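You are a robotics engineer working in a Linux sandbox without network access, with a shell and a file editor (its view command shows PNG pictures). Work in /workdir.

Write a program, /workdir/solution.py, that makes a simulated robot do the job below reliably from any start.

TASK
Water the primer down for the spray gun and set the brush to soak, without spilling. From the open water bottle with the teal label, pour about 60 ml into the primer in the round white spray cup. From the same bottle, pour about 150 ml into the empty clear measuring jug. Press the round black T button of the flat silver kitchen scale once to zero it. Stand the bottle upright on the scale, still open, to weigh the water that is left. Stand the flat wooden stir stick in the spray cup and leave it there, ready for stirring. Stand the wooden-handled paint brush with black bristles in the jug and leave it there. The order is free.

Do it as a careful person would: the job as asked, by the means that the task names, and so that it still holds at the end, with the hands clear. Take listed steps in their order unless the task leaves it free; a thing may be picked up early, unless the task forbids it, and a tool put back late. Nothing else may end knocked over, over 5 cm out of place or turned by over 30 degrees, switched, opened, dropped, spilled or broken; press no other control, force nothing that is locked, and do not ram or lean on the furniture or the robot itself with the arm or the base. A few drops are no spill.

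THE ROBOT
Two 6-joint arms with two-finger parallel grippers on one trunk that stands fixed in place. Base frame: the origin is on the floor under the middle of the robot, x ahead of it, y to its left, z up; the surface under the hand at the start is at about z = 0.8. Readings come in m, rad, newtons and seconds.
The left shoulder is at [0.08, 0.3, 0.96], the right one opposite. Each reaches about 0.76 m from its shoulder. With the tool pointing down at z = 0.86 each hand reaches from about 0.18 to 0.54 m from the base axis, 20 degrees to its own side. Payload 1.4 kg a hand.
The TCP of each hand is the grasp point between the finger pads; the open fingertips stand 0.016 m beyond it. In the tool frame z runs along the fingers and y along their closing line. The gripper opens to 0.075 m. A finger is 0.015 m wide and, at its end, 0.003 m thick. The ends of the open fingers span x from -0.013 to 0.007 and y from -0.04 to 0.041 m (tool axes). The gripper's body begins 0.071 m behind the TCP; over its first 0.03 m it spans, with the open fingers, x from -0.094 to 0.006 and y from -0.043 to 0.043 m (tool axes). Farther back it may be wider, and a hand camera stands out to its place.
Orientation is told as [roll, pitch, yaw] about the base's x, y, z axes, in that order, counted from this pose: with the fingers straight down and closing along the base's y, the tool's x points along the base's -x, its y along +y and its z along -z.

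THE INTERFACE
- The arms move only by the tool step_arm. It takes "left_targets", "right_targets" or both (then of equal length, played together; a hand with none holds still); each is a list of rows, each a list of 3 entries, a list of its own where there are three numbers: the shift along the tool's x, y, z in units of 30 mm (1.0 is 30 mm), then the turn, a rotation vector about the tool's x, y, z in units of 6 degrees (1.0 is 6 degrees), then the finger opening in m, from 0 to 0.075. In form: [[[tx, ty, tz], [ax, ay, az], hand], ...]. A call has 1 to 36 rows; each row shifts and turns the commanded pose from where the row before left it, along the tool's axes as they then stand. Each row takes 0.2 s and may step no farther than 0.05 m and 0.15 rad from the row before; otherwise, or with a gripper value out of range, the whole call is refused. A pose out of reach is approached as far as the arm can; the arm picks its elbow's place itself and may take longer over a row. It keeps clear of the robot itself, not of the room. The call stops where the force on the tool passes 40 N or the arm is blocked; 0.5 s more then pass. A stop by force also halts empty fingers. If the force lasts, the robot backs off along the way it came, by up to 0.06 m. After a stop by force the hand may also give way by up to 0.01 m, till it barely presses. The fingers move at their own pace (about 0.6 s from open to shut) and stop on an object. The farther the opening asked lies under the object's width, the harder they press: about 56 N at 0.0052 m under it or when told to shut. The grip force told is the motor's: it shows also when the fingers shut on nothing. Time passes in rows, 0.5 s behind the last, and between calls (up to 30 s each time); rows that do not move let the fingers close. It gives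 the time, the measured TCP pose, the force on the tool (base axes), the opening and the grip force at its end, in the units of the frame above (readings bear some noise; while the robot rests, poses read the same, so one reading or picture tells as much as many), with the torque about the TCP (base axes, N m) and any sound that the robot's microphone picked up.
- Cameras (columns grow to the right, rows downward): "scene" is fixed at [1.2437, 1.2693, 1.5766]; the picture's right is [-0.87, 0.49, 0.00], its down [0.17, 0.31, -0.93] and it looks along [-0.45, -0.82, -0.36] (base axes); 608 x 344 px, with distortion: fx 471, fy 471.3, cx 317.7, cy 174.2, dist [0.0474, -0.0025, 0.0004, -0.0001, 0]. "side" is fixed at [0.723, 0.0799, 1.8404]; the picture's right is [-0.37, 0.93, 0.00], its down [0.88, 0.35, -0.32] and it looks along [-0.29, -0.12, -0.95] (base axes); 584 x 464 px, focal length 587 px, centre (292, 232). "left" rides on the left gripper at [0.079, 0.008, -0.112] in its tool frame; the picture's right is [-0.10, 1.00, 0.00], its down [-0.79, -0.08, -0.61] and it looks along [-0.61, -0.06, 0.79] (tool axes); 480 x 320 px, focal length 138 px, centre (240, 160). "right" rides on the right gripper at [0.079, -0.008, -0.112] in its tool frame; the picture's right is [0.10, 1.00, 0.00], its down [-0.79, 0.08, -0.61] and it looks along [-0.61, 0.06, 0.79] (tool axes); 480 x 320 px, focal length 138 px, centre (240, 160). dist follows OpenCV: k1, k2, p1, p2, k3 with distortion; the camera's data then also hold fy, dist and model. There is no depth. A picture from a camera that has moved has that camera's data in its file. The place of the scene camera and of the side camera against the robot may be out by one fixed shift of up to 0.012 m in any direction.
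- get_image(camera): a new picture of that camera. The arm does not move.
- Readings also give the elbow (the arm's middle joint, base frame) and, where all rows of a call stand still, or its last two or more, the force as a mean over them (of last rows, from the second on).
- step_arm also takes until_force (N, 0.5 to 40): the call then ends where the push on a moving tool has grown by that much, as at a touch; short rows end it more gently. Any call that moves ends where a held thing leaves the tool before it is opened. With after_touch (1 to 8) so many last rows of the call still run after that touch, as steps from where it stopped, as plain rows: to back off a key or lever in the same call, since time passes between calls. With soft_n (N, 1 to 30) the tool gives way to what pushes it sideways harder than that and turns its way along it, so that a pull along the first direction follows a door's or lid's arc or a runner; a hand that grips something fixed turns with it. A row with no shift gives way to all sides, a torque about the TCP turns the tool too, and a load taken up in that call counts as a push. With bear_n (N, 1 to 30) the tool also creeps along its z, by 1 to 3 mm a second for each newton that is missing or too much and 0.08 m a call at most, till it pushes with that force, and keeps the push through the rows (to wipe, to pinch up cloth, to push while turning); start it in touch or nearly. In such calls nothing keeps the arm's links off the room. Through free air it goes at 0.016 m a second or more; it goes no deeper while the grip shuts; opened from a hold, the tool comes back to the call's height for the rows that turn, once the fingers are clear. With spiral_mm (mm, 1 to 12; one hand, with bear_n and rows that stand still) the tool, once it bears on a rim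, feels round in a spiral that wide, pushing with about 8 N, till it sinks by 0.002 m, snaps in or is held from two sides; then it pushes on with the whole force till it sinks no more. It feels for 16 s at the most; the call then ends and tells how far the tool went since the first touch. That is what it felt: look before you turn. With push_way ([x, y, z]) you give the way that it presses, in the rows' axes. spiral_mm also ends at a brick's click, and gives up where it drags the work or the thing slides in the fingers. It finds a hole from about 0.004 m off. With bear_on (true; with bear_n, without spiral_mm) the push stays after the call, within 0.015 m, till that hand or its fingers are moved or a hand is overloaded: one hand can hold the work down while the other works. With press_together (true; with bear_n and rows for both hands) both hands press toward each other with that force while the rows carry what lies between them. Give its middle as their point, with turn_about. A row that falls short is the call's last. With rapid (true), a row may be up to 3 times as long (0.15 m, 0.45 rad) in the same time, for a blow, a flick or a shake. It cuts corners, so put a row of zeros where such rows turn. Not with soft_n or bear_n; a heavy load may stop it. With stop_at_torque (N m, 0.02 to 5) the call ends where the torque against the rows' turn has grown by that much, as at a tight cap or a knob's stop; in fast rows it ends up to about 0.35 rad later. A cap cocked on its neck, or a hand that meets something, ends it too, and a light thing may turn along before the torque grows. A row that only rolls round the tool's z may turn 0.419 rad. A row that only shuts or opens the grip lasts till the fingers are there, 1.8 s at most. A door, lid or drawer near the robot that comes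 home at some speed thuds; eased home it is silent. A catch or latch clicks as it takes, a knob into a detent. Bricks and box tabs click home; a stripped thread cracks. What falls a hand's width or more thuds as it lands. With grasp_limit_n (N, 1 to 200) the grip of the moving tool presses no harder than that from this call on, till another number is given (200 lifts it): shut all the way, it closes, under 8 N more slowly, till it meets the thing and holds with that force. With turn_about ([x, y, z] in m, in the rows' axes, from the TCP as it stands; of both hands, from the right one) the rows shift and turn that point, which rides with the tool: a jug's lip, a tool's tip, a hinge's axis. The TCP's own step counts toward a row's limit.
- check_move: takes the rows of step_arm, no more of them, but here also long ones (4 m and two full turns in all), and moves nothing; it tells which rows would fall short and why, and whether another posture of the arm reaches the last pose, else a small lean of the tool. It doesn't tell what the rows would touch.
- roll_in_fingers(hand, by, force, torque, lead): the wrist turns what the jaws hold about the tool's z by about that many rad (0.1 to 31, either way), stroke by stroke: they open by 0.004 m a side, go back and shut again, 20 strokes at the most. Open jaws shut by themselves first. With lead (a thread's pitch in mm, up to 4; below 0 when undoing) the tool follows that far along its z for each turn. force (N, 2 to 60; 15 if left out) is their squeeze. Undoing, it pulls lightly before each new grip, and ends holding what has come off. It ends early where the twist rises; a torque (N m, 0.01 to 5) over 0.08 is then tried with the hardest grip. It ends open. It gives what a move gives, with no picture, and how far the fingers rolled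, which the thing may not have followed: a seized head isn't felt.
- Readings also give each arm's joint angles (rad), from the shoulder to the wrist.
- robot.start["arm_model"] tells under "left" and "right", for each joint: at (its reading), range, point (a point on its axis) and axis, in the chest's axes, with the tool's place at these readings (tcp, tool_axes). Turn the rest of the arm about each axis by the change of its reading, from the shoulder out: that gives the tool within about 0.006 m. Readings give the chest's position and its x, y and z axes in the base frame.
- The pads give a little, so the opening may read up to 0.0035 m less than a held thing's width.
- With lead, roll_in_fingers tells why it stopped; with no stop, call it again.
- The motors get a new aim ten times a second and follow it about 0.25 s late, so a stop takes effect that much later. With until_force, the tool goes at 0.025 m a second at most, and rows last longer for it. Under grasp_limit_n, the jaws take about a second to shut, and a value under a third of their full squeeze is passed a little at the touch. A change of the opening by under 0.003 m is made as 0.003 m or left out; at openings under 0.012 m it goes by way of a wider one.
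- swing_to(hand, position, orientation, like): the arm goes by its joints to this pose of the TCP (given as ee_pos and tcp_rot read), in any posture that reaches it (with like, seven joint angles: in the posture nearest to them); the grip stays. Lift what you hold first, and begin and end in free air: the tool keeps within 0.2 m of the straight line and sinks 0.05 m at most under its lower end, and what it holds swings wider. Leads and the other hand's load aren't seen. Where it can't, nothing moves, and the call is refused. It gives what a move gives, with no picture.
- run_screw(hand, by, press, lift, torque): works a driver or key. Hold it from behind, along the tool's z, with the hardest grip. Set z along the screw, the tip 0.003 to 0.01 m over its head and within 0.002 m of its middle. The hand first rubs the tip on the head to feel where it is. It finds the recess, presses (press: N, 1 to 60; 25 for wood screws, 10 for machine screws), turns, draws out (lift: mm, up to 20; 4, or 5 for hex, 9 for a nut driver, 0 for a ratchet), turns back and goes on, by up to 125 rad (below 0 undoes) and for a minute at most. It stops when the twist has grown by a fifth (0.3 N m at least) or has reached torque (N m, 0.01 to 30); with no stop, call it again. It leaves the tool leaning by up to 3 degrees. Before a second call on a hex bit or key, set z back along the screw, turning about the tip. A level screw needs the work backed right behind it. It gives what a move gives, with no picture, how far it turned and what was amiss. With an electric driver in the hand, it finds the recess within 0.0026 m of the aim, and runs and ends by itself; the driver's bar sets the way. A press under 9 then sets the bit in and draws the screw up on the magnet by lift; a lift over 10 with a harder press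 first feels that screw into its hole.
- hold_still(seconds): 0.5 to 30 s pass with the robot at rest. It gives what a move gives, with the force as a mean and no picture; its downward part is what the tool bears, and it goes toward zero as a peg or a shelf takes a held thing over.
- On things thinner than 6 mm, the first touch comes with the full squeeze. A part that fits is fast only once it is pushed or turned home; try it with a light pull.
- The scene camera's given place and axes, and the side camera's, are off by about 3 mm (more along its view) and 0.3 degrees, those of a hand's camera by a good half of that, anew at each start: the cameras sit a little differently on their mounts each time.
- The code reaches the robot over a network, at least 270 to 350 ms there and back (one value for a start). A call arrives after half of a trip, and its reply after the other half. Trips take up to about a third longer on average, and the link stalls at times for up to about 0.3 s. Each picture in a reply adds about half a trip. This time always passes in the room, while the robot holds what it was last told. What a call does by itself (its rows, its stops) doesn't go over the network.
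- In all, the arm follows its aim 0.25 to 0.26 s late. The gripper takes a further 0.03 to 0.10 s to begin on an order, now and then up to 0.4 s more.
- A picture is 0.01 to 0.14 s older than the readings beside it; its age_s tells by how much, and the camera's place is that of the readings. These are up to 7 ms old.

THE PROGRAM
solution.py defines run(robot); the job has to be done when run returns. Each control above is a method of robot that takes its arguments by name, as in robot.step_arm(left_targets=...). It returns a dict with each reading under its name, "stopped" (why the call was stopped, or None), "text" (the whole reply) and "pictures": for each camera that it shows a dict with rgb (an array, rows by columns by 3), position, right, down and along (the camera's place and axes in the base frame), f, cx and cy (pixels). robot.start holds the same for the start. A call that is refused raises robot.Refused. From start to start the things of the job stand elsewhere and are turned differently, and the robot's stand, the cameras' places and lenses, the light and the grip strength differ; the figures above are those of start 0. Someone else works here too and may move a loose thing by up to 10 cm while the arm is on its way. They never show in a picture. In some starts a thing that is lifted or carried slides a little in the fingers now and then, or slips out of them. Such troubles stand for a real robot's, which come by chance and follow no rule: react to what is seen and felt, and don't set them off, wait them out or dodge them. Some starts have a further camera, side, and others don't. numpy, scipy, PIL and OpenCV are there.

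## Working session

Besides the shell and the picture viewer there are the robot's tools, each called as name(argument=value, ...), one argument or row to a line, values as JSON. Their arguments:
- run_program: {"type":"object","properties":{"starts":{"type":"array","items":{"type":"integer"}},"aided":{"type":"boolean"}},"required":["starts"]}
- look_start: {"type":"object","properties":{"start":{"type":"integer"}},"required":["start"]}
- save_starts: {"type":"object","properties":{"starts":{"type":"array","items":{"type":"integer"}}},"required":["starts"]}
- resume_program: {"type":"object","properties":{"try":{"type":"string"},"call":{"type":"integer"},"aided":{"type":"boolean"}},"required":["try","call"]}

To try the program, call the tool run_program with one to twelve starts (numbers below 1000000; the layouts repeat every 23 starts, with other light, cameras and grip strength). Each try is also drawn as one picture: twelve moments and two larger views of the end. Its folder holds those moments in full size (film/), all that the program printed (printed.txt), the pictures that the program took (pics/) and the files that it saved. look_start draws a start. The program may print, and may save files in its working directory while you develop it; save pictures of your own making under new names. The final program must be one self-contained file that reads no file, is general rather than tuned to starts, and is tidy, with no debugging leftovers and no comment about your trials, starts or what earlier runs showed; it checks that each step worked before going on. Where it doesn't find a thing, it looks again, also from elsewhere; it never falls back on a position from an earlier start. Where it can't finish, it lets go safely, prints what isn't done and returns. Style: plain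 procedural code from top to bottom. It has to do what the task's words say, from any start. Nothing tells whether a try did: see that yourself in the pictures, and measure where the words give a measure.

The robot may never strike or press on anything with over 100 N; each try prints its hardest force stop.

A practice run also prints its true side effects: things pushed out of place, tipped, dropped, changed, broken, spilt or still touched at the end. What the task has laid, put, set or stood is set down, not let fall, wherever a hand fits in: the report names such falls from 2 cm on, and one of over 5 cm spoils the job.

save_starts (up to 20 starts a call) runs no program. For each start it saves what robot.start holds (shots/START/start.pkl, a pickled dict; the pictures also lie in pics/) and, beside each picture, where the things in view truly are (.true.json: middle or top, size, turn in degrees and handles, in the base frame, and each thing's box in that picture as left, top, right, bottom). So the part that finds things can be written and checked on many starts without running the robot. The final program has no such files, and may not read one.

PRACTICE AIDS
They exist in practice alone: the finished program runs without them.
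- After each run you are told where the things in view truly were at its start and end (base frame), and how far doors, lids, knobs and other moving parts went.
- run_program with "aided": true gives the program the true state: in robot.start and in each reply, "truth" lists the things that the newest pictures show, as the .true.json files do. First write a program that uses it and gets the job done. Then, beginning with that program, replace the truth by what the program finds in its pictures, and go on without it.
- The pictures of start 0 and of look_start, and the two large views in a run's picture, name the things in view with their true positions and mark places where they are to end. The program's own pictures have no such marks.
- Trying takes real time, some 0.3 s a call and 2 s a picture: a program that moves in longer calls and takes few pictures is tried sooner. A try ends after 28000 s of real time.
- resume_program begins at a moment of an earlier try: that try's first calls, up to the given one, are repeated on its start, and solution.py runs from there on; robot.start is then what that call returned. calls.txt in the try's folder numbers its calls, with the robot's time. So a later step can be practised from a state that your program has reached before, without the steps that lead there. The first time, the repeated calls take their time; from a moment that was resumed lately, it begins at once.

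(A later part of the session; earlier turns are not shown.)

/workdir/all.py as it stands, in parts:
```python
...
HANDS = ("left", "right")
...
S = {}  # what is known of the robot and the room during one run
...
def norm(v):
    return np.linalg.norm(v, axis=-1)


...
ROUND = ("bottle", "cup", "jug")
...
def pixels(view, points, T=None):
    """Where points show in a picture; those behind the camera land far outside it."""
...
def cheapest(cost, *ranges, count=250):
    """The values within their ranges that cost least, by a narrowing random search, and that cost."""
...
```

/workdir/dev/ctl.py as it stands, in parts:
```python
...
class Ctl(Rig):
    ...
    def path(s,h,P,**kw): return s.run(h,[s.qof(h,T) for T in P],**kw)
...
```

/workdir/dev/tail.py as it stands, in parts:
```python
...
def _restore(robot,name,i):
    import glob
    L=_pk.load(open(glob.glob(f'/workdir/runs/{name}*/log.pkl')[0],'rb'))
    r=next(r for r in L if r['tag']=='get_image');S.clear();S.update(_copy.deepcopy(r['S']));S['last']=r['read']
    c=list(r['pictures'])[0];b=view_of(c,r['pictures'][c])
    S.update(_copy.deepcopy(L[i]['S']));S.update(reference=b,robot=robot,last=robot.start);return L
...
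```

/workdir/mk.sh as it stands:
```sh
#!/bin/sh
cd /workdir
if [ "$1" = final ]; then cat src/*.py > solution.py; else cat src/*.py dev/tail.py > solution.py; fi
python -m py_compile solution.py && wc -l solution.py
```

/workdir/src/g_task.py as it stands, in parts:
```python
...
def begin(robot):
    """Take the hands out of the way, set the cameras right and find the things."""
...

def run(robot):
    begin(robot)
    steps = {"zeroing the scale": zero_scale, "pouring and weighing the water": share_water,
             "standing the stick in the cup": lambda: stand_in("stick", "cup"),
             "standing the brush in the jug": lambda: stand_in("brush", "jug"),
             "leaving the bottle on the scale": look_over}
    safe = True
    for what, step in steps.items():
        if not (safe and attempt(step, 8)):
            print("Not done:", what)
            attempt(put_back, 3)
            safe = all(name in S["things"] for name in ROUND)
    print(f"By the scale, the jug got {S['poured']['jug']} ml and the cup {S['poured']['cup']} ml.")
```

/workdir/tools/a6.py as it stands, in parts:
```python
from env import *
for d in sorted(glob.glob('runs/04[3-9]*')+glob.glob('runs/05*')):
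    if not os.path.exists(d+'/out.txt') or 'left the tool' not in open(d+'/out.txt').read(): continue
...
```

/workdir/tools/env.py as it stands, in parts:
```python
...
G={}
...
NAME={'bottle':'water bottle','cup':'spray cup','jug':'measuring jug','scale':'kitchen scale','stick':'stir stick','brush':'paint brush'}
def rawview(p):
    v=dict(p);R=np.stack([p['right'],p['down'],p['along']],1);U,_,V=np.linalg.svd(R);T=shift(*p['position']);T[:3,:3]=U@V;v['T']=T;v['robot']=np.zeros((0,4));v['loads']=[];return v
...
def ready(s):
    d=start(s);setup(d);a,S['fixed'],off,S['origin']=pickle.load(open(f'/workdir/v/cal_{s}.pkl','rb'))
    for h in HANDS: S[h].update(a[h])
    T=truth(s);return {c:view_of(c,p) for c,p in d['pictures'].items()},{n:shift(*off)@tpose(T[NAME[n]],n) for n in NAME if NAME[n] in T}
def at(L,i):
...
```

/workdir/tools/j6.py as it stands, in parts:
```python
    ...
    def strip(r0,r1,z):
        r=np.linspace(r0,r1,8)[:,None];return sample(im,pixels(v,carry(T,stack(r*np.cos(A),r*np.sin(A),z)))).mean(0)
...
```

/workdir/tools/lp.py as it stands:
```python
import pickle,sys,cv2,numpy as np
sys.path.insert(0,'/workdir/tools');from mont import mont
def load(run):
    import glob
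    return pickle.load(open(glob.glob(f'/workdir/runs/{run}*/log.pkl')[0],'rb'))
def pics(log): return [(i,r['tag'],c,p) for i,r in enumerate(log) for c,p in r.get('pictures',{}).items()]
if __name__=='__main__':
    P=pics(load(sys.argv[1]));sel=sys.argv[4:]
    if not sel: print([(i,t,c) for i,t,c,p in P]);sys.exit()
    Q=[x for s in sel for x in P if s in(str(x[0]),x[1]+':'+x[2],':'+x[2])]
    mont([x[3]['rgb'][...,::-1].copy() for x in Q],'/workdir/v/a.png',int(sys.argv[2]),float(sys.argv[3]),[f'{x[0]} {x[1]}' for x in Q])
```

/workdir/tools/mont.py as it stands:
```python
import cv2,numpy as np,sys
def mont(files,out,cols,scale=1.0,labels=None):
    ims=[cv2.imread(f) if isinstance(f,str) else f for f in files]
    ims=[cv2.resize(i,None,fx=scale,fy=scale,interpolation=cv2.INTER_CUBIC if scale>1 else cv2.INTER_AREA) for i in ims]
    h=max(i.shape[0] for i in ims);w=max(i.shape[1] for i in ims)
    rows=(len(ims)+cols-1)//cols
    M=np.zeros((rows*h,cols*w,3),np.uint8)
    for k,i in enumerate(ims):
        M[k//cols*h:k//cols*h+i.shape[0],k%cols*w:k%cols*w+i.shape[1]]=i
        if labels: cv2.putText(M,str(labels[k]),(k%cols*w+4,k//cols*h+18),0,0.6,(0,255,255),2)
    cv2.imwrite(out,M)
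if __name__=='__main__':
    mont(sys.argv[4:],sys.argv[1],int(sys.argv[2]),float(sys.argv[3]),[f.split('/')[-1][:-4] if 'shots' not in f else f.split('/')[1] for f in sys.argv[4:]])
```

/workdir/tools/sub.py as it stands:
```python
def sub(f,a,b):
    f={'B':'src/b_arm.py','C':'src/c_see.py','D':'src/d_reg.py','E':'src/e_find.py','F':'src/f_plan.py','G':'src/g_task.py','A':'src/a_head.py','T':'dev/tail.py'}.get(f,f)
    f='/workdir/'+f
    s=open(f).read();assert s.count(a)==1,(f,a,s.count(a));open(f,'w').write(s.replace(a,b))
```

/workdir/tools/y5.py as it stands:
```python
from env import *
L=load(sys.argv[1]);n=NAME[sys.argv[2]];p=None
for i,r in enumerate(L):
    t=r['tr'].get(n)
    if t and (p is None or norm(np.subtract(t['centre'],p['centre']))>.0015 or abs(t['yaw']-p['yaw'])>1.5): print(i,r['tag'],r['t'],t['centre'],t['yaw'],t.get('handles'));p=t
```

```bash
cd /workdir; python - <<'E'
import sys,re;sys.path.insert(0,'tools')
from sub import sub
sub('E','''            if better > max(least, match + .04):
                pose, match = other, better
''','''            if better > max(least, match + .04) and not (match >= least and reversed_from(name, other, known)):
                pose, match = other, better
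''')
sub('E','''def survey(views):
''','''def reversed_from(name, pose, known):
    """Whether a pose has a flat thing end for end, as a shadow over it may make it seem."""
    return name not in ROUND and pose[:3, 0] @ known[:3, 0] < 0


def survey(views):
''')
sub('E','''            if known is None or norm(pose[:3, 3] - known[:3, 3]) > .018:
''','''            if known is None or norm(pose[:3, 3] - known[:3, 3]) > .018 or reversed_from(name, pose, known):
''')
E
for s in 5216 5333; do grep -B8 -m1 "TROUBLE the stick is not seen" runs/052_start$s/out.txt | grep -E "survey|fit|cal" | cut -c1-170; done; for s in 5332 5335 5342; do echo $s; grep -E "> lay|> pick right brush|has been" runs/052_start$s/out.txt | tr '\n' ';' | cut -c1-330; echo; python tools/y5.py 052_start$s brush 2>/dev/null | head -7 | cut -c1-70 | tr '\n' ';'; echo; done
```

```text
   survey sca 0.64/124[5 6] bot 0.53/193[2 6] cup 0.68/124[4 8] jug 0.46/161 sti 0.66/110>0.66[6 8] bru 0.57/101[ 5 14] 
   cal left None [ 9 11  0] [ 1.8 -0.9 -3.1] q=0.24
   fit stick left188 q=1.05 w=79 moved [-6  0  0] [0.  0.  0.1] | vs truth [0 8 0] tilt 0.0/0
   cal left None [ 9 11  0] [ 1.8 -0.9 -3.1] q=-0.02
   fit stick left190 q=0.20 w=70 moved [-9 -2  0] [0.  0.  2.7] | vs truth [-32 -12   0] tilt 0.0/0
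   survey sca 0.73/129[-5  4] bot 0.59/188[-7  4] cup 0.57/135[-7  4] jug 0.55/191 sti 0.76/115>0.76[-7  5] bru 0.63/122[-9  6] 
   cal left None [-12   4  -2] [-1.5 -1.1  2. ] q=0.52
   fit stick left230 q=0.93 w=85 moved [-1  0  0] [ 0.   0.  -0.1] | vs truth [-7  5  0] tilt 0.0/0
   cal left None [-12   4  -2] [-1.5 -1.1  2. ] q=0.28
   fit stick left232 q=0.16 w=81 moved [-1  4  0] [0.  0.  0.7] | vs truth [-41  76   0] tilt 0.0/0
5332
  > pick right brush #242 t=669.9 real=1868;  > lay right #254 t=695.7 real=1900;  > pick right brush #260 t=718.8 real=1926;   TROUBLE the brush has been moved;  TROUBLE the brush has been moved; TROUBLE the brush has been moved;  > pick right brush #267 t=732.5 real=1953;

0 start 0.0 [0.419, -0.265, 0.808] -180.0 [[0.483, -0.265, 0.808]];249 step_arm 689.5 [0.419, -0.264, 0.808] 179.0 [[0.484, -0.265, 0.808;251 step_arm 692.8 [0.416, -0.269, 0.809] 179.0 [[0.48, -0.269, 0.808];252 step_arm 695.7 [0.414, -0.272, 0.855] 180.0 [[0.479, -0.272, 0.853;254 step_arm 705.1 [0.517, -0.392, 0.967] 125.0 [[0.549, -0.437, 1.0]];255 step_arm 710.4 [0.385, -0.238, 0.841] 124.0 [[0.421, -0.291, 0.831;256 step_arm 713.3 [0.399, -0.242, 0.808] 125.0 [[0.436, -0.295, 0.808;
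5335
  > pick right brush #252 t=715.9 real=1935;   TROUBLE the brush has been moved;  TROUBLE the brush has been moved; TROUBLE the brush has been moved;  > pick right brush #259 t=735.1 real=1969;  > lay right #271 t=767.7 real=2005;  > pick right brush #277 t=789.3 real=2026;

0 start 0.0 [0.469, -0.315, 0.808] -180.0 [[0.533, -0.315, 0.808]];252 step_arm 725.6 [0.528, -0.365, 0.808] -176.0 [[0.592, -0.361, 0.80;
5342
  > pick right brush #221 t=633.4 real=1737;   TROUBLE the brush has been moved;  TROUBLE the brush has been moved; TROUBLE the brush has been moved;  > pick right brush #228 t=654.0 real=1782;  > lay right #241 t=691.0 real=1830;  > pick right brush #247 t=714.9 real=1860;

0 start 0.0 [0.469, -0.215, 0.808] -180.0 [[0.533, -0.215, 0.808]];221 step_arm 643.8 [0.518, -0.265, 0.808] -178.0 [[0.583, -0.263, 0.80;
```

```bash
cd /workdir; (timeout 575 python tools/dry.py -c $(seq 2000 2019) > /tmp/d1.txt 2>&1 &  timeout 575 python tools/dry.py -c $(seq 2020 2039) > /tmp/d2.txt 2>&1; wait); cat /tmp/d1.txt /tmp/d2.txt | tr '|' '\n' | grep -c "^ *20[0-9][0-9] \[0\.[0-9]* *0\.[0-9]* *-\?0\.[0-9]* *\] *$"; cat /tmp/d1.txt /tmp/d2.txt | tr '|' '\n' | grep -B1 TROUBLE | cut -c1-330
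```

```text
35
     2011 [0.54 0.28] {'bottle': [0.188, -0.087], 'cup': [-0.018, -0.189], 'jug': [0.027, -0.385], 'stick': [-0.098, -0.281]} -82 0.657
2011 [0.318 0.198 0.06 ]  TROUBLE no room to take the stick in ['<module>', '<lambda>', 'stand_in'] mv2[ 0.09 -0.    0.05  0.24  0.   -0.2 ] mv2[ 0.03 -0.24  0.21 -0.9   0.    0.02] 
     2012 [0.59 0.18] {'bottle': [0.161, -0.155], 'cup': [-0.011, -0.179], 'jug': [0.065, -0.425], 'stick': [-0.135, -0.276]} 112 0.725
2012 [0.093 0.198 0.06 ]  TROUBLE no room to pour in ['share_water', 'po', 'pour'] bot[-0.616  0.137  0.125] mv2[ 0.03 -0.16  0.21 -1.25  0.    0.06] 
--
     2021 [0.59 0.23] {'bottle': [0.188, -0.037], 'cup': [0.076, -0.208], 'jug': [0.063, -0.469], 'stick': [-0.097, -0.262]} -82 0.706
2021 [0.292 0.19  0.06 ]  TROUBLE no room to pour in ['share_water', 'po', 'pour'] bot[-0.149  0.206  0.117] mv1[-0.12 -0.07  0.06  0.84  0.02 -0.  ] mv2[ 0.03 -0.2   0.21 -1.19  0.    0.06] 
--
     2036 [0.49 0.13] {'bottle': [0.266, -0.077], 'cup': [0.055, -0.191], 'jug': [0.072, -0.471], 'stick': [-0.144, -0.261]} 69 0.72
2036 [0.036 0.157 0.041]  TROUBLE no room to pour in ['share_water', 'po', 'pour'] bot[-0.321  0.083  0.125] mv3[ 0.   -0.03  0.06  0.27  0.01 -0.02] mv2[ 0.03 -0.08  0.21 -0.95  0.    0.04] 
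     2037 [0.59 0.33] {'bottle': [0.197, -0.037], 'cup': [-0.032, -0.187], 'jug': [-0.005, -0.4], 'stick': [-0.111, -0.209]} 103 0.707
2037 [0.35  0.198 0.06 ]  TROUBLE no room to take the stick in ['<module>', '<lambda>', 'stand_in'] bot[-0.007  0.133  0.125] mv1[ 0.09 -0.04  0.05 -0.59  0.    0.16] mv2[ 0.03 -0.35  0.23 -1.21  0.   -0.05] 
```

```bash
cd /workdir; cat > tools/a8.py <<'E'
from env import *
import re
src=open('all.py').read()
L=load('052_start5335');i=next(i for i,r in enumerate(L) if r['S'].get('pouring'))-4
class Stop(Exception): pass
out=[]
def pl(what,cost,*r,**k):
    r=list(r);r[1]=(SP,.1);r[4]=(0,LW);v,c=cheapest(cost,*r);out.append((v,c));raise Stop
G['plan']=pl
for SP,LW in((-.7,.028),(-1.1,.028)):
  for d in (.737,.76,.78,.80,.82):
    S.clear();S.update(pickle.loads(pickle.dumps(L[i]['S'])));S['last']=L[i]['read']
    u=np.array([.624-.08,-.197-.3]);u/=norm(u);S['things']['jug'][:2,3]+=(d-.737)*u
    try: G['pour']('jug')
    except Stop: print(SP,d,out[-1][0],round(out[-1][1],1))
E
python tools/a8.py; SRC=/tmp/src_v8 python tools/dry.py 2011 2037 | cut -c1-260
```

```text
-0.7 0.737 [-2.069 -0.044  0.064  0.061  0.006] 5.1
-0.7 0.76 [-2.062  0.023  0.064  0.053  0.015] 7.8
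-0.7 0.78 [-2.083  0.033  0.066  0.017  0.028] 12.8
-0.7 0.8 [-2.101  0.056  0.059  0.054  0.028] 385.6
-0.7 0.82 [-2.088  0.051  0.05   0.048  0.028] 428.2
-1.1 0.737 [-2.038 -0.055  0.063  0.057  0.006] 5.1
-1.1 0.76 [-2.035  0.012  0.066  0.053  0.016] 7.8
-1.1 0.78 [-2.087  0.065  0.053  0.062  0.028] 13.5
-1.1 0.8 [-2.088  0.069  0.058  0.07   0.028] 385.8
-1.1 0.82 [-2.086  0.07   0.056  0.041  0.028] 428.4
    2011 [0.54 0.28] {'bottle': [0.188, -0.087], 'cup': [-0.018, -0.189], 'jug': [0.027, -0.385], 'stick': [-0.098, -0.281]} -82 0.657
2011 10 travel:1.6 zero_scal:0.0 take_bott:0.5 stand_bot:0.2 pour:4.9 hold:[654.3 443.1   0.3] move:[667.   1.] pick:0.1 stand_in:0.1 min [0.6  0.1  0.16 0.24]  TROUBLE no room to take the stick in ['<module>', '<lambda>', 'stand_in'] mv2[ 0.09 -0.    0.05  0.
    2037 [0.59 0.33] {'bottle': [0.197, -0.037], 'cup': [-0.032, -0.187], 'jug': [-0.005, -0.4], 'stick': [-0.111, -0.209]} 103 0.707
2037 13 travel:1.1 zero_scal:0.0 take_bott:3.1 stand_bot:0.4 pour:4.9 hold:[ 989.  1631.1    0.5] move:[1138.    5.] pick:1.5 stand_in:0.2 min [0.59 0.06 0.18 0.38]  TROUBLE no room to take the stick in ['<module>', '<lambda>', 'stand_in'] bot[-0.007  0.133  0
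```

```bash
cd /workdir; cat runs/04[1-9]*/printed.txt runs/052*/printed.txt | grep -E "Mishap|Not done" | sed 's/row [0-9]*/row N/; s/; the commanded.*//' | sort | uniq -c | sort -rn; python - <<'E'
import sys,re;sys.path.insert(0,'tools')
from sub import sub
sub('G','''def run(robot):
    begin(robot)
''','''def run(robot):
    try:
        begin(robot)
    except (Trouble, robot.Refused) as trouble:
        print("Nothing is done:", trouble)
        return
''')
import glob
for f in sorted(glob.glob('src/*.py')):
    s=open(f).read().strip('\n')+'\n'
    s=re.sub(r'\n{4,}','\n\n\n',s)
    open(f,'w').write(s+('\n\n' if not f.endswith('g_task.py') else ''))
E
./mk.sh final; awk 'length>120' solution.py | wc -l; python -m pyflakes solution.py 2>&1 | head; python -m pycodestyle --max-line-length=120 solution.py 2>&1 | head; python - <<'E'
import ast,re
s=open('/workdir/solution.py').read();t=ast.parse(s)
names=[n.name for n in t.body if isinstance(n,(ast.FunctionDef,ast.ClassDef))]+[x.id for n in t.body if isinstance(n,ast.Assign) for x in ast.walk(n.targets[0]) if isinstance(x,ast.Name)]
print('unused',[n for n in names if len(re.findall(r'\b'+n+r'\b',s))<2]);print('dups',{n for n in names if names.count(n)>1})
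E
```

```text
    112 Mishap: no room to move the arm
     74 Mishap: the jug is nowhere to be seen
     12 Not done: pouring and weighing the water
     12 Mishap: the brush has been moved
     10 Not done: standing the stick in the cup
     10 Not done: standing the brush in the jug
      9 Mishap: the stick has been moved
      9 Mishap: the arm was stopped: stopped in row N (left hand): the held thing left the tool
      8 Mishap: the arm cannot reach there
      8 Mishap: no room to take the brush
      8 Mishap: no room to pour
      8 Mishap: no room to fetch the bottle
      7 Mishap: the stick is nowhere to be seen
      7 Mishap: the scale cannot be read
      7 Mishap: the bottle is not seen where it was
      6 Not done: leaving the bottle on the scale
      5 Mishap: the brush is not seen where it was
      5 Mishap: the bottle is nowhere to be seen
      4 Mishap: the scale is not seen where it was
      4 Mishap: the cup is not seen where it was
      3 Mishap: the jug has been moved
      3 Mishap: the arm was stopped: stopped in row N (right hand): the held thing left the tool
      2 Not done: zeroing the scale
      2 Mishap: the stick is not seen where it was
      2 Mishap: the jug is not seen where it was
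      2 Mishap: the fingers missed the bottle
      1 Mishap: the fingers have slid up to the bottle's shoulder
      1 Mishap: the cup is nowhere to be seen
      1 Mishap: the cup has been moved
      1 Mishap: the button did not click
1651 solution.py
0
python3.13: No module named pyflakes
python3.13: No module named pycodestyle
unused []
dups set()
```

```bash
cd /workdir; grep -l -E "jug has been|cup has been" runs/04[1-9]*/printed.txt | tr '\n' ' '; echo; grep -c -E "no room to move" runs/04[1-9]*/printed.txt | grep -v ":0" | tr '\n' ' '; echo; grep -l "Not done" runs/04[1-9]*/printed.txt | tr '\n' ' '; cat > tools/a9.py <<'E'
from env import *
import collections
C=collections.Counter()
for d in sorted(glob.glob('runs/04*')+glob.glob('runs/05*')):
    if not os.path.exists(d+'/log.pkl'): continue
    try: L=load(d[5:])
    except Exception: continue
    if not L[0]['tr']: continue
    side='side' in L[0]['pictures'];C['runs']+=1
    for n in NAME:
        for a,b in zip(L,L[1:]):
            p,t=a['tr'].get(NAME[n]),b['tr'].get(NAME[n])
            if p and t and abs(p['centre'][2]-t['centre'][2])<.003 and norm(np.subtract(p['centre'],t['centre']))>.025 and t['centre'][2]<.905 and not any(x['S'].get(h,{}).get('holds')==n for x in (a,b) for h in HANDS):
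                C[n]+=1
                if n in('cup','jug','scale','bottle'): print(d[5:],n,side,b.get('t'),(np.subtract(t['centre'],p['centre'])*1e3).round(),'holding',[b['S'][h]['holds'] for h in HANDS])
print(C)
E
python tools/a9.py
```

```text
runs/041_start4623/printed.txt runs/041_start4626/printed.txt runs/041_start4628/printed.txt runs/045_start4618/printed.txt 
runs/041_start4607/printed.txt:24 runs/041_start4618/printed.txt:24 runs/041_start4623/printed.txt:16 runs/041_start4626/printed.txt:24 runs/041_start4632/printed.txt:24 
runs/041_start4607/printed.txt runs/041_start4618/printed.txt runs/041_start4623/printed.txt runs/041_start4626/printed.txt runs/041_start4628/printed.txt runs/041_start4632/printed.txt runs/045_start4618/printed.txt runs/045_start4626/printed.txt runs/047_start4645/printed.txt runs/048_start4800/printed.txt runs/048_start4806/printed.txt runs/048_start4811/printed.txt runs/048_start4815/printed.txt runs/049_start5216/printed.txt 049_start5211 bottle True 73.8 [-41.   6.   2.] holding [None, None]
050_start4815 jug True 670.9 [ -5. -25.   0.] holding [None, None]
050_start5220 bottle True 238.5 [40.  1.  2.] holding [None, None]
051_start5301 bottle True 207.0 [ 17. -49.   0.] holding [None, None]
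051_start5301 bottle True 213.2 [  3. -30.   1.] holding [None, None]
051_start5301 bottle True 243.0 [ 33. -38.   0.] holding [None, None]
051_start5301 bottle True 269.3 [ 22. -13.   0.] holding [None, None]
052_start5326 bottle True 120.6 [-49.   9.   0.] holding [None, None]
Counter({'runs': 65, 'brush': 11, 'bottle': 7, 'stick': 5, 'jug': 1})
```

```bash
cd /workdir; python - <<'E'
import sys,re;sys.path.insert(0,'tools')
from sub import sub
sub('B','''        stop = S["last"]["stopped"] or len(path) > 1 and "out of reach" in S["last"]["text"] and "it fell short"
        if stop:
''','''        stop = S["last"]["stopped"]
        if not stop and len(path) > 1 and "out of reach" in S["last"]["text"]:  # a single step may go to the limit
            stop = "it fell short of its way"
        if stop:
''')
E
ls dev; ./mk.sh; cp -r src /tmp/src_v11; python -c "
print([(s,s%23) for s in (5407,5408,5409,5410,5412,5414,5416,5417,5420,5421,5422,5425)])"
```

```text
__pycache__
cam.py
ctl.py
exp_dip.py
kin.py
reg.py
tail.py
1743 solution.py
[(5407, 2), (5408, 3), (5409, 4), (5410, 5), (5412, 7), (5414, 9), (5416, 11), (5417, 12), (5420, 15), (5421, 16), (5422, 17), (5425, 20)]
```

run_program(
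  starts=[5333,5406,5407,5408,5409,5410,5412,5414,5416,5417,5420,5421],
  aided=true,
)

```text
start 5333: the program ran to its end; ended at 804 s after 298 calls; force stops 0; side effects: none; picture: runs/053_start5333/film.png
truly, at the start (base frame, m): kitchen scale tare button middle [0.454, 0.175, 0.819], slid to -0.0 (shut 0.0, open 0.002); water bottle middle [0.721, 0.062, 0.9], turned -7.0 degrees; spray cup middle [0.604, 0.038, 0.86], turned -93.0 degrees; measuring jug middle [0.533, -0.152, 0.872], turned 2.0 degrees; kitchen scale pan top [0.558, 0.23, 0.818], turned -90.0 degrees; stir stick middle [0.38, 0.018, 0.802], turned 91.0 degrees; paint brush middle [0.419, -0.265, 0.808], turned -180.0 degrees; water bottle cap middle [0.41, 0.27, 0.805], turned -90.0 degrees; kitchen scale middle [0.54, 0.23, 0.809], turned -90.0 degrees
truly, at the end (base frame, m): kitchen scale tare button middle [0.454, 0.175, 0.819], slid to -0.0 (shut 0.0, open 0.002); water bottle middle [0.562, 0.233, 0.917], turned 60.0 degrees; spray cup middle [0.604, 0.038, 0.86], turned -93.0 degrees; measuring jug middle [0.533, -0.152, 0.872], turned 2.0 degrees; kitchen scale pan top [0.558, 0.23, 0.818], turned -90.0 degrees; stir stick middle [0.647, 0.046, 0.936], turned -170.0 degrees; paint brush middle [0.54, -0.158, 0.901], turned 178.0 degrees; water bottle cap middle [0.41, 0.27, 0.805], turned -90.0 degrees; kitchen scale middle [0.54, 0.23, 0.809], turned -90.0 degrees
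truly, parts that move: kitchen scale tare button slides from 0 (shut) to 2 (open) mm: -0 at the start, -0 to 1.5 on the way, -0 at the end
By the scale, the jug got 147 ml and the cup 62 ml.

start 5406: the program ran to its end; ended at 928 s after 333 calls; force stops 0; side effects: none; picture: runs/053_start5406/film.png
truly, at the start (base frame, m): kitchen scale tare button middle [0.454, 0.225, 0.819], slid to -0.0 (shut 0.0, open 0.002); water bottle middle [0.723, 0.149, 0.9], turned 26.0 degrees; spray cup middle [0.577, 0.085, 0.86], turned 79.0 degrees; measuring jug middle [0.57, -0.125, 0.872], turned -90.0 degrees; kitchen scale pan top [0.558, 0.28, 0.818], turned -90.0 degrees; stir stick middle [0.388, 0.124, 0.802], turned 92.0 degrees; paint brush middle [0.419, -0.215, 0.808], turned -180.0 degrees; water bottle cap middle [0.41, 0.32, 0.805], turned -90.0 degrees; kitchen scale middle [0.54, 0.28, 0.809], turned -90.0 degrees
truly, at the end (base frame, m): kitchen scale tare button middle [0.454, 0.225, 0.819], slid to -0.0 (shut 0.0, open 0.002); water bottle middle [0.564, 0.294, 0.918], turned -78.0 degrees; spray cup middle [0.577, 0.085, 0.859], turned 79.0 degrees; measuring jug middle [0.57, -0.125, 0.872], turned -90.0 degrees; kitchen scale pan top [0.558, 0.28, 0.818], turned -90.0 degrees; stir stick middle [0.621, 0.081, 0.936], turned 176.0 degrees; paint brush middle [0.593, -0.107, 0.901], turned -158.0 degrees; water bottle cap middle [0.41, 0.32, 0.805], turned -90.0 degrees; kitchen scale middle [0.54, 0.28, 0.809], turned -90.0 degrees
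truly, parts that move: kitchen scale tare button slides from 0 (shut) to 2 (open) mm: -0 at the start, -0 to 2 on the way, -0 at the end
Mishap: the brush is not seen where it was
By the scale, the jug got 146 ml and the cup 57 ml.

start 5407: the program ran to its end; ended at 741 s after 271 calls; force stops 0; side effects: none; picture: runs/053_start5407/film.png
truly, at the start (base frame, m): kitchen scale tare button middle [0.404, 0.225, 0.819], slid to -0.0 (shut 0.0, open 0.002); water bottle middle [0.766, 0.191, 0.9], turned -144.0 degrees; spray cup middle [0.473, 0.073, 0.859], turned -71.0 degrees; measuring jug middle [0.56, -0.134, 0.873], turned 85.0 degrees; kitchen scale pan top [0.508, 0.28, 0.818], turned -90.0 degrees; stir stick middle [0.33, 0.058, 0.802], turned 93.0 degrees; paint brush middle [0.369, -0.215, 0.808], turned -180.0 degrees; water bottle cap middle [0.36, 0.32, 0.805], turned -90.0 degrees; kitchen scale middle [0.49, 0.28, 0.809], turned -90.0 degrees
truly, at the end (base frame, m): kitchen scale tare button middle [0.404, 0.225, 0.819], slid to -0.0 (shut 0.0, open 0.002); water bottle middle [0.516, 0.284, 0.918], turned 162.0 degrees; spray cup middle [0.473, 0.073, 0.859], turned -70.0 degrees; measuring jug middle [0.562, -0.134, 0.873], turned 85.0 degrees; kitchen scale pan top [0.508, 0.28, 0.818], turned -90.0 degrees; stir stick middle [0.517, 0.071, 0.936], turned 174.0 degrees; paint brush middle [0.578, -0.138, 0.9], turned -152.0 degrees; water bottle cap middle [0.36, 0.32, 0.805], turned -90.0 degrees; kitchen scale middle [0.49, 0.28, 0.809], turned -90.0 degrees
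truly, parts that move: kitchen scale tare button slides from 0 (shut) to 2 (open) mm: -0 at the start, -0 to 2 on the way, -0 at the end
By the scale, the jug got 149 ml and the cup 63 ml.

start 5408: the program ran to its end; ended at 833 s after 308 calls; force stops 0; side effects: none; picture: runs/053_start5408/film.png
truly, at the start (base frame, m): kitchen scale tare button middle [0.404, 0.175, 0.819], slid to -0.0 (shut 0.0, open 0.002); water bottle middle [0.697, 0.063, 0.9], turned 111.0 degrees; spray cup middle [0.543, 0.034, 0.86], turned -18.0 degrees; measuring jug middle [0.568, -0.154, 0.873], turned 2.0 degrees; kitchen scale pan top [0.508, 0.23, 0.818], turned -90.0 degrees; stir stick middle [0.37, 0.03, 0.802], turned -90.0 degrees; paint brush middle [0.369, -0.265, 0.808], turned -180.0 degrees; water bottle cap middle [0.36, 0.27, 0.805], turned -90.0 degrees; kitchen scale middle [0.49, 0.23, 0.809], turned -90.0 degrees
truly, at the end (base frame, m): kitchen scale tare button middle [0.404, 0.175, 0.819], slid to -0.0 (shut 0.0, open 0.002); water bottle middle [0.505, 0.237, 0.918], turned -120.0 degrees; spray cup middle [0.543, 0.034, 0.86], turned -18.0 degrees; measuring jug middle [0.57, -0.152, 0.873], turned 3.0 degrees; kitchen scale pan top [0.508, 0.23, 0.818], turned -90.0 degrees; stir stick middle [0.587, 0.055, 0.94], turned -156.0 degrees; paint brush middle [0.566, -0.136, 0.9], turned -123.0 degrees; water bottle cap middle [0.36, 0.27, 0.805], turned -90.0 degrees; kitchen scale middle [0.49, 0.23, 0.809], turned -90.0 degrees
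truly, parts that move: kitchen scale tare button slides from 0 (shut) to 2 (open) mm: -0 at the start, -0 to 2 on the way, -0 at the end
Mishap: the arm was stopped: stopped in row 11 (right hand): the held thing left the tool; the commanded pose is now the measured one
By the scale, the jug got 150 ml and the cup 66 ml.

start 5409: the program ran to its end; ended at 739 s after 272 calls; force stops 0; side effects: none; picture: runs/053_start5409/film.png
truly, at the start (base frame, m): kitchen scale tare button middle [0.404, 0.175, 0.819], slid to -0.0 (shut 0.0, open 0.002); water bottle middle [0.701, 0.051, 0.9], turned -78.0 degrees; spray cup middle [0.539, 0.014, 0.86], turned -108.0 degrees; measuring jug middle [0.532, -0.161, 0.873], turned -179.0 degrees; kitchen scale pan top [0.508, 0.23, 0.818], turned -90.0 degrees; stir stick middle [0.396, -0.037, 0.802], turned 98.0 degrees; paint brush middle [0.369, -0.265, 0.808], turned -180.0 degrees; water bottle cap middle [0.36, 0.27, 0.805], turned -90.0 degrees; kitchen scale middle [0.49, 0.23, 0.809], turned -90.0 degrees
truly, at the end (base frame, m): kitchen scale tare button middle [0.404, 0.175, 0.819], slid to -0.0 (shut 0.0, open 0.002); water bottle middle [0.509, 0.23, 0.918], turned 39.0 degrees; spray cup middle [0.539, 0.014, 0.86], turned -108.0 degrees; measuring jug middle [0.535, -0.159, 0.873], turned -178.0 degrees; kitchen scale pan top [0.508, 0.23, 0.818], turned -90.0 degrees; stir stick middle [0.583, 0.011, 0.937], turned 175.0 degrees; paint brush middle [0.557, -0.139, 0.9], turned -117.0 degrees; water bottle cap middle [0.36, 0.27, 0.805], turned -90.0 degrees; kitchen scale middle [0.49, 0.23, 0.809], turned -90.0 degrees
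truly, parts that move: kitchen scale tare button slides from 0 (shut) to 2 (open) mm: -0 at the start, -0 to 2 on the way, -0 at the end
By the scale, the jug got 151 ml and the cup 59 ml.

start 5410: the program ran to its end; ended at 766 s after 282 calls; force stops 0; side effects: none; picture: runs/053_start5410/film.png
truly, at the start (base frame, m): kitchen scale tare button middle [0.454, 0.175, 0.819], slid to -0.0 (shut 0.0, open 0.002); water bottle middle [0.778, 0.157, 0.9], turned -77.0 degrees; spray cup middle [0.611, 0.016, 0.86], turned -119.0 degrees; measuring jug middle [0.57, -0.175, 0.872], turned -90.0 degrees; kitchen scale pan top [0.558, 0.23, 0.818], turned -90.0 degrees; stir stick middle [0.383, -0.032, 0.802], turned -86.0 degrees; paint brush middle [0.419, -0.265, 0.808], turned -180.0 degrees; water bottle cap middle [0.41, 0.27, 0.805], turned -90.0 degrees; kitchen scale middle [0.54, 0.23, 0.809], turned -90.0 degrees
truly, at the end (base frame, m): kitchen scale tare button middle [0.454, 0.175, 0.819], slid to -0.0 (shut 0.0, open 0.002); water bottle middle [0.558, 0.245, 0.918], turned -10.0 degrees; spray cup middle [0.611, 0.016, 0.86], turned -119.0 degrees; measuring jug middle [0.57, -0.174, 0.872], turned -90.0 degrees; kitchen scale pan top [0.558, 0.23, 0.818], turned -90.0 degrees; stir stick middle [0.651, 0.032, 0.936], turned -156.0 degrees; paint brush middle [0.59, -0.133, 0.907], turned -134.0 degrees; water bottle cap middle [0.41, 0.27, 0.805], turned -90.0 degrees; kitchen scale middle [0.54, 0.23, 0.809], turned -90.0 degrees
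truly, parts that move: kitchen scale tare button slides from 0 (shut) to 2 (open) mm: -0 at the start, -0 to 2 on the way, -0 at the end
Mishap: the stick is not seen where it was
By the scale, the jug got 144 ml and the cup 56 ml.

start 5412: the program ran to its end; ended at 709 s after 265 calls; force stops 0; side effects: none; picture: runs/053_start5412/film.png
truly, at the start (base frame, m): kitchen scale tare button middle [0.354, 0.175, 0.819], slid to -0.0 (shut 0.0, open 0.002); water bottle middle [0.682, 0.081, 0.9], turned -138.0 degrees; spray cup middle [0.469, 0.045, 0.859], turned -4.0 degrees; measuring jug middle [0.462, -0.116, 0.872], turned 176.0 degrees; kitchen scale pan top [0.458, 0.23, 0.818], turned -90.0 degrees; stir stick middle [0.327, -0.027, 0.802], turned -89.0 degrees; paint brush middle [0.319, -0.265, 0.808], turned -180.0 degrees; kitchen scale middle [0.44, 0.23, 0.809], turned -90.0 degrees; water bottle cap middle [0.31, 0.27, 0.805], turned -90.0 degrees; paint can key middle [0.834, 0.271, 0.803], turned -51.0 degrees
truly, at the end (base frame, m): kitchen scale tare button middle [0.354, 0.175, 0.819], slid to -0.0 (shut 0.0, open 0.002); water bottle middle [0.461, 0.228, 0.918], turned -50.0 degrees; spray cup middle [0.469, 0.045, 0.859], turned -4.0 degrees; measuring jug middle [0.462, -0.116, 0.872], turned 176.0 degrees; kitchen scale pan top [0.458, 0.23, 0.818], turned -90.0 degrees; stir stick middle [0.51, 0.029, 0.936], turned 160.0 degrees; paint brush middle [0.484, -0.084, 0.908], turned -103.0 degrees; water bottle cap middle [0.31, 0.27, 0.805], turned -90.0 degrees; kitchen scale middle [0.44, 0.23, 0.809], turned -90.0 degrees
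truly, parts that move: kitchen scale tare button slides from 0 (shut) to 2 (open) mm: -0 at the start, -0 to 1.7 on the way, -0 at the end
By the scale, the jug got 143 ml and the cup 65 ml.

start 5414: the program ran to its end; ended at 689 s after 269 calls; force stops 0; side effects: none; picture: runs/053_start5414/film.png
truly, at the start (base frame, m): kitchen scale tare button middle [0.404, 0.225, 0.819], slid to -0.0 (shut 0.0, open 0.002); water bottle middle [0.753, 0.195, 0.9], turned -165.0 degrees; spray cup middle [0.551, 0.07, 0.86], turned -41.0 degrees; measuring jug middle [0.52, -0.125, 0.872], turned -90.0 degrees; kitchen scale pan top [0.508, 0.28, 0.818], turned -90.0 degrees; stir stick middle [0.37, 0.08, 0.802], turned -90.0 degrees; paint brush middle [0.369, -0.215, 0.808], turned -180.0 degrees; water bottle cap middle [0.36, 0.32, 0.805], turned -90.0 degrees; kitchen scale middle [0.49, 0.28, 0.809], turned -90.0 degrees
truly, at the end (base frame, m): kitchen scale tare button middle [0.404, 0.225, 0.819], slid to -0.0 (shut 0.0, open 0.002); water bottle middle [0.515, 0.28, 0.918], turned -85.0 degrees; spray cup middle [0.551, 0.07, 0.86], turned -41.0 degrees; measuring jug middle [0.52, -0.125, 0.872], turned -90.0 degrees; kitchen scale pan top [0.508, 0.28, 0.818], turned -90.0 degrees; stir stick middle [0.601, 0.09, 0.943], turned -159.0 degrees; paint brush middle [0.521, -0.081, 0.901], turned -114.0 degrees; water bottle cap middle [0.36, 0.32, 0.805], turned -90.0 degrees; kitchen scale middle [0.49, 0.28, 0.809], turned -90.0 degrees
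truly, parts that move: kitchen scale tare button slides from 0 (shut) to 2 (open) mm: -0 at the start, -0 to 2 on the way, -0 at the end
By the scale, the jug got 143 ml and the cup 63 ml.

start 5416: the program ran to its end; ended at 709 s after 268 calls; force stops 0; side effects: none; picture: runs/053_start5416/film.png
truly, at the start (base frame, m): kitchen scale tare button middle [0.454, 0.225, 0.819], slid to -0.0 (shut 0.0, open 0.002); water bottle middle [0.727, 0.216, 0.9], turned -3.0 degrees; spray cup middle [0.557, 0.075, 0.859], turned 57.0 degrees; measuring jug middle [0.565, -0.114, 0.873], turned 179.0 degrees; kitchen scale pan top [0.558, 0.28, 0.818], turned -90.0 degrees; stir stick middle [0.386, 0.119, 0.802], turned -85.0 degrees; paint brush middle [0.419, -0.215, 0.808], turned -180.0 degrees; water bottle cap middle [0.41, 0.32, 0.805], turned -90.0 degrees; kitchen scale middle [0.54, 0.28, 0.809], turned -90.0 degrees
truly, at the end (base frame, m): kitchen scale tare button middle [0.454, 0.225, 0.819], slid to -0.0 (shut 0.0, open 0.002); water bottle middle [0.562, 0.284, 0.918], turned 24.0 degrees; spray cup middle [0.557, 0.075, 0.859], turned 57.0 degrees; measuring jug middle [0.568, -0.113, 0.873], turned 180.0 degrees; kitchen scale pan top [0.558, 0.28, 0.818], turned -90.0 degrees; stir stick middle [0.601, 0.076, 0.936], turned -179.0 degrees; paint brush middle [0.598, -0.099, 0.9], turned -136.0 degrees; water bottle cap middle [0.41, 0.32, 0.805], turned -90.0 degrees; kitchen scale middle [0.54, 0.28, 0.809], turned -90.0 degrees
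truly, parts that move: kitchen scale tare button slides from 0 (shut) to 2 (open) mm: -0 at the start, -0 to 2 on the way, -0 at the end
By the scale, the jug got 149 ml and the cup 55 ml.

start 5417: the program ran to its end; ended at 990 s after 360 calls; force stops 0; side effects: none; picture: runs/053_start5417/film.png
truly, at the start (base frame, m): kitchen scale tare button middle [0.404, 0.225, 0.819], slid to -0.0 (shut 0.0, open 0.002); water bottle middle [0.768, 0.149, 0.9], turned 100.0 degrees; spray cup middle [0.498, 0.09, 0.859], turned 22.0 degrees; measuring jug middle [0.574, -0.109, 0.873], turned 180.0 degrees; kitchen scale pan top [0.508, 0.28, 0.818], turned -90.0 degrees; stir stick middle [0.37, 0.08, 0.802], turned -90.0 degrees; paint brush middle [0.369, -0.215, 0.808], turned -180.0 degrees; water bottle cap middle [0.36, 0.32, 0.805], turned -90.0 degrees; kitchen scale middle [0.49, 0.28, 0.809], turned -90.0 degrees
truly, at the end (base frame, m): kitchen scale tare button middle [0.404, 0.225, 0.819], slid to -0.0 (shut 0.0, open 0.002); water bottle middle [0.514, 0.279, 0.918], turned 7.0 degrees; spray cup middle [0.498, 0.09, 0.859], turned 22.0 degrees; measuring jug middle [0.585, -0.109, 0.873], turned -177.0 degrees; kitchen scale pan top [0.508, 0.28, 0.818], turned -90.0 degrees; stir stick middle [0.54, 0.078, 0.936], turned 165.0 degrees; paint brush middle [0.62, -0.102, 0.899], turned -165.0 degrees; water bottle cap middle [0.36, 0.32, 0.805], turned -90.0 degrees; kitchen scale middle [0.49, 0.28, 0.809], turned -90.0 degrees
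truly, parts that move: kitchen scale tare button slides from 0 (shut) to 2 (open) mm: -0 at the start, -0 to 2 on the way, -0 at the end
Mishap: the brush has been moved
Mishap: the arm was stopped: stopped in row 10 (right hand): the held thing left the tool; the commanded pose is now the measured one
Mishap: the arm was stopped: stopped in row 10 (right hand): the held thing left the tool; the commanded pose is now the measured one
By the scale, the jug got 147 ml and the cup 63 ml.

start 5420: the program ran to its end; ended at 685 s after 268 calls; force stops 0; side effects: none; picture: runs/053_start5420/film.png
truly, at the start (base frame, m): kitchen scale tare button middle [0.404, 0.225, 0.819], slid to -0.0 (shut 0.0, open 0.002); water bottle middle [0.739, 0.205, 0.9], turned -9.0 degrees; spray cup middle [0.571, 0.085, 0.86], turned 14.0 degrees; measuring jug middle [0.548, -0.082, 0.873], turned -10.0 degrees; kitchen scale pan top [0.508, 0.28, 0.818], turned -90.0 degrees; stir stick middle [0.37, 0.08, 0.802], turned -90.0 degrees; paint brush middle [0.369, -0.215, 0.808], turned -180.0 degrees; water bottle cap middle [0.36, 0.32, 0.805], turned -90.0 degrees; kitchen scale middle [0.49, 0.28, 0.809], turned -90.0 degrees
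truly, at the end (base frame, m): kitchen scale tare button middle [0.404, 0.225, 0.819], slid to -0.0 (shut 0.0, open 0.002); water bottle middle [0.514, 0.28, 0.918], turned 43.0 degrees; spray cup middle [0.571, 0.085, 0.86], turned 14.0 degrees; measuring jug middle [0.549, -0.082, 0.873], turned -11.0 degrees; kitchen scale pan top [0.508, 0.28, 0.818], turned -90.0 degrees; stir stick middle [0.614, 0.081, 0.936], turned 176.0 degrees; paint brush middle [0.54, -0.057, 0.902], turned -119.0 degrees; water bottle cap middle [0.36, 0.32, 0.805], turned -90.0 degrees; kitchen scale middle [0.49, 0.28, 0.809], turned -90.0 degrees
truly, parts that move: kitchen scale tare button slides from 0 (shut) to 2 (open) mm: -0 at the start, -0 to 1.7 on the way, -0 at the end
By the scale, the jug got 149 ml and the cup 58 ml.

start 5421: the program ran to its end; ended at 808 s after 300 calls; force stops 0; side effects: none; picture: runs/053_start5421/film.png
truly, at the start (base frame, m): kitchen scale tare button middle [0.404, 0.225, 0.819], slid to -0.0 (shut 0.0, open 0.002); water bottle middle [0.788, 0.203, 0.9], turned -49.0 degrees; spray cup middle [0.562, 0.072, 0.86], turned 12.0 degrees; measuring jug middle [0.562, -0.193, 0.873], turned 90.0 degrees; kitchen scale pan top [0.508, 0.28, 0.818], turned -90.0 degrees; stir stick middle [0.37, 0.08, 0.802], turned -90.0 degrees; paint brush middle [0.369, -0.215, 0.808], turned -180.0 degrees; water bottle cap middle [0.36, 0.32, 0.805], turned -90.0 degrees; kitchen scale middle [0.49, 0.28, 0.809], turned -90.0 degrees
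truly, at the end (base frame, m): kitchen scale tare button middle [0.404, 0.225, 0.819], slid to -0.0 (shut 0.0, open 0.002); water bottle middle [0.511, 0.284, 0.918], turned -21.0 degrees; spray cup middle [0.562, 0.072, 0.86], turned 12.0 degrees; measuring jug middle [0.564, -0.193, 0.873], turned 90.0 degrees; kitchen scale pan top [0.508, 0.28, 0.818], turned -90.0 degrees; stir stick middle [0.606, 0.077, 0.937], turned -175.0 degrees; paint brush middle [0.585, -0.207, 0.901], turned -170.0 degrees; water bottle cap middle [0.36, 0.32, 0.805], turned -90.0 degrees; kitchen scale middle [0.49, 0.28, 0.809], turned -90.0 degrees
truly, parts that move: kitchen scale tare button slides from 0 (shut) to 2 (open) mm: -0 at the start, -0 to 2 on the way, -0 at the end
Mishap: the brush is not seen where it was
By the scale, the jug got 150 ml and the cup 64 ml.
```

```bash
cd /workdir; sed -n '/> stand_in brush/,$p' runs/053_start5417/out.txt | grep -E "r #|TROUBLE the arm|> pick|> lay|! " | grep -v "op 0.07\|at \[ 0.29" | cut -c1-135 | awk '!/TROUBLE/ || !p; {p=/TROUBLE/}' | sed 's/^ *//' | grep -E "op 0.0[0-3]|>|!" | tail -36; python tools/y5.py 053_start5417 jug | cut -c1-70
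```

```text
> pick right brush #270 t=773.5 real=2018
> recover #273 t=782.7 real=2028
> pick right brush #277 t=792.4 real=2045
> lay right #289 t=824.8 real=2076
> pick right brush #295 t=845.6 real=2095
r #302 n=1 at [ 0.449 -0.326  0.81 ] err [-1 -2  6] [-0.4  0.1  0.1] op 0.0301 32.1 F [-1.0, -0.6, 5.3]
r #303 n=3 at [ 0.449 -0.326  0.81 ] err [-1 -2  6] [-0.4  0.1  0.1] op 0.0301 32.4 F [-0.3, -0.3, 5.9]
r #304 n=3 at [ 0.45  -0.327  0.814] err [-1 -1  4] [-0.4  0.1  0.1] op 0.0301 32.3 F [-5.9, 1.0, -0.5]
! 305 ['stopped in row 10 (right hand): the held thing left the tool; the commanded pose is now the measured one']
> recover #306 t=865.8 real=2116
r #306 n=1 at [ 0.449 -0.329  0.864] err [0 0 0] [ 0.  -0.   0.1] op 0.025 0.1 F [0.6, 1.1, -0.5]
> pick right brush #311 t=872.2 real=2130
r #318 n=1 at [ 0.462 -0.326  0.81 ] err [-1 -2  7] [-0.4  0.1  0.1] op 0.0301 32.2 F [-2.5, -0.7, 4.6]
r #319 n=3 at [ 0.462 -0.326  0.81 ] err [-1 -2  7] [-0.3  0.2  0.1] op 0.0301 31.9 F [-1.4, -0.9, 5.3]
r #320 n=3 at [ 0.462 -0.326  0.814] err [-1 -1  5] [-0.3  0.2  0.3] op 0.0301 31.9 F [-4.4, -0.3, -0.4]
! 321 ['stopped in row 10 (right hand): the held thing left the tool; the commanded pose is now the measured one']
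> recover #322 t=901.7 real=2158
r #322 n=1 at [ 0.461 -0.327  0.865] err [0 0 0] [ 0.1  0.1 -0. ] op 0.0282 0.1 F [-0.1, 0.1, 0.5]
> pick right brush #327 t=908.1 real=2173
r #334 n=1 at [ 0.464 -0.329  0.81 ] err [ 0 -3  6] [-0.5 -0.1  0.2] op 0.0301 31.7 F [2.2, -2.4, 6.5]
r #335 n=3 at [ 0.464 -0.329  0.81 ] err [ 0 -3  6] [-0.5 -0.1  0.2] op 0.0301 32.8 F [1.2, -1.9, 6.1]
r #336 n=3 at [ 0.464 -0.33   0.814] err [-2 -2  4] [-0.4  0.2  0.1] op 0.0301 32.0 F [-5.6, 0.1, -1.2]
r #337 n=10 at [ 0.464 -0.33   0.866] err [ 1 -2 -2] [-0.3  0.3  0.2] op 0.0301 32.4 F [-1.8, -0.4, -2.6]
r #340 n=46 at [ 0.631 -0.094  1.176] err [ 0  0 -8] [-0.4  1.2 -0.2] op 0.0301 31.9 F [-5.0, -2.8, -5.4]
r #344 n=5 at [ 0.624 -0.102  1.162] err [ 0  0 -7] [-0.3  0.8  0.1] op 0.0301 32.3 F [-0.2, -0.2, 0.6]
r #347 n=4 at [ 0.63  -0.095  1.173] err [  0   0 -19] [-1.   2.4  0.2] op 0.0301 31.8 F [-3.9, -1.6, -2.3]
r #348 n=13 at [ 0.632 -0.095  1.132] err [  0   1 -10] [-0.3  1.  -0. ] op 0.0301 31.6 F [1.0, 0.5, 0.5]
r #349 n=21 at [ 0.624 -0.097  1.006] err [-1  2 -4] [-0.2  0.8 -0.1] op 0.0301 31.8 F [-0.3, -0.6, 1.1]
r #350 n=5 at [ 0.624 -0.097  1.006] err [-1  1 -5] [-0.2  0.8 -0.1] op 0.0301 31.5 F [0.2, -0.2, 0.7]
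0 start 0.0 [0.574, -0.109, 0.873] 180.0 [[0.494, -0.109, 0.88]]
60 step_arm 164.0 [0.574, -0.111, 0.873] -179.0 [[0.493, -0.113, 0.879
351 step_arm 971.3 [0.577, -0.109, 0.873] -178.0 [[0.497, -0.112, 0.88
353 step_arm 979.7 [0.581, -0.109, 0.873] -178.0 [[0.5, -0.112, 0.88]]Traceback (most recent call last):
  File "/workdir/tools/y5.py", line 5, in <module>
    if t and (p is None or norm(np.subtract(t['centre'],p['centre']))>.0015 or abs(t['yaw']-p['yaw'])>1.5): print(i,r['tag'],r['t'],t['centre'],t['yaw'],t.get('handles'));p=t
                                                                                                                             ~^^^^^
KeyError: 't'
```

```bash
cd /workdir; cat > tools/b1.py <<'E'
from env import *
L=load(sys.argv[1])
for i,r in enumerate(L):
    if i>=int(sys.argv[2]) and r.get('truth'):
        T={t['name']:t for t in r['truth']};j,b=T.get('measuring jug'),T.get('paint brush')
        print(i,r['tag'],r.get('t'),j and (j['centre'],j['yaw']),b and (b['centre'],b['yaw'],b['tilt']))
ims=[]
for r in L[-2:]:
    c=list(r['pictures'])[0];v=rawview(r['pictures'][c]);u=pixels(v,np.array([[.56,0,.92]]))[0]
    ims.append(cv2.getRectSubPix(cv2.resize(v['rgb'][...,::-1],None,fx=3,fy=3,interpolation=cv2.INTER_CUBIC),(700,500),(float(u[0]*3),float(u[1]*3))))
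cv2.imwrite('v/b1.png',np.hstack(ims))
E
python tools/b1.py 053_start5417 348
```

```text
348 step_arm 962.6 ([0.574, -0.111, 0.873], -179.0) ([0.613, -0.101, 1.032], -162.0, 77)
349 step_arm 967.7 ([0.574, -0.111, 0.873], -178.0) ([0.605, -0.104, 0.913], -162.0, 77)
350 step_arm 969.6 ([0.575, -0.111, 0.873], -178.0) ([0.605, -0.104, 0.913], -162.0, 77)
351 step_arm 971.3 ([0.577, -0.109, 0.873], -178.0) ([0.618, -0.107, 0.901], -162.0, 59)
352 step_arm 974.1 ([0.578, -0.109, 0.873], -178.0) ([0.617, -0.106, 0.9], -162.0, 59)
353 step_arm 979.7 ([0.581, -0.109, 0.873], -178.0) ([0.618, -0.104, 0.9], -163.0, 58)
354 swing_to 980.8 ([0.581, -0.109, 0.873], -177.0) ([0.618, -0.104, 0.9], -163.0, 58)
355 get_image None ([0.581, -0.109, 0.873], -177.0) ([0.618, -0.104, 0.9], -163.0, 58)
356 get_image None ([0.582, -0.109, 0.873], -177.0) ([0.619, -0.104, 0.9], -163.0, 58)
357 get_image None ([0.583, -0.109, 0.873], -177.0) ([0.619, -0.103, 0.9], -164.0, 58)
358 get_image None ([0.584, -0.109, 0.873], -177.0) ([0.619, -0.103, 0.899], -164.0, 58)
359 get_image None ([0.584, -0.109, 0.873], -177.0) ([0.62, -0.103, 0.899], -165.0, 58)
360 get_image None ([0.584, -0.109, 0.873], -177.0) ([0.62, -0.103, 0.899], -165.0, 58)
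```

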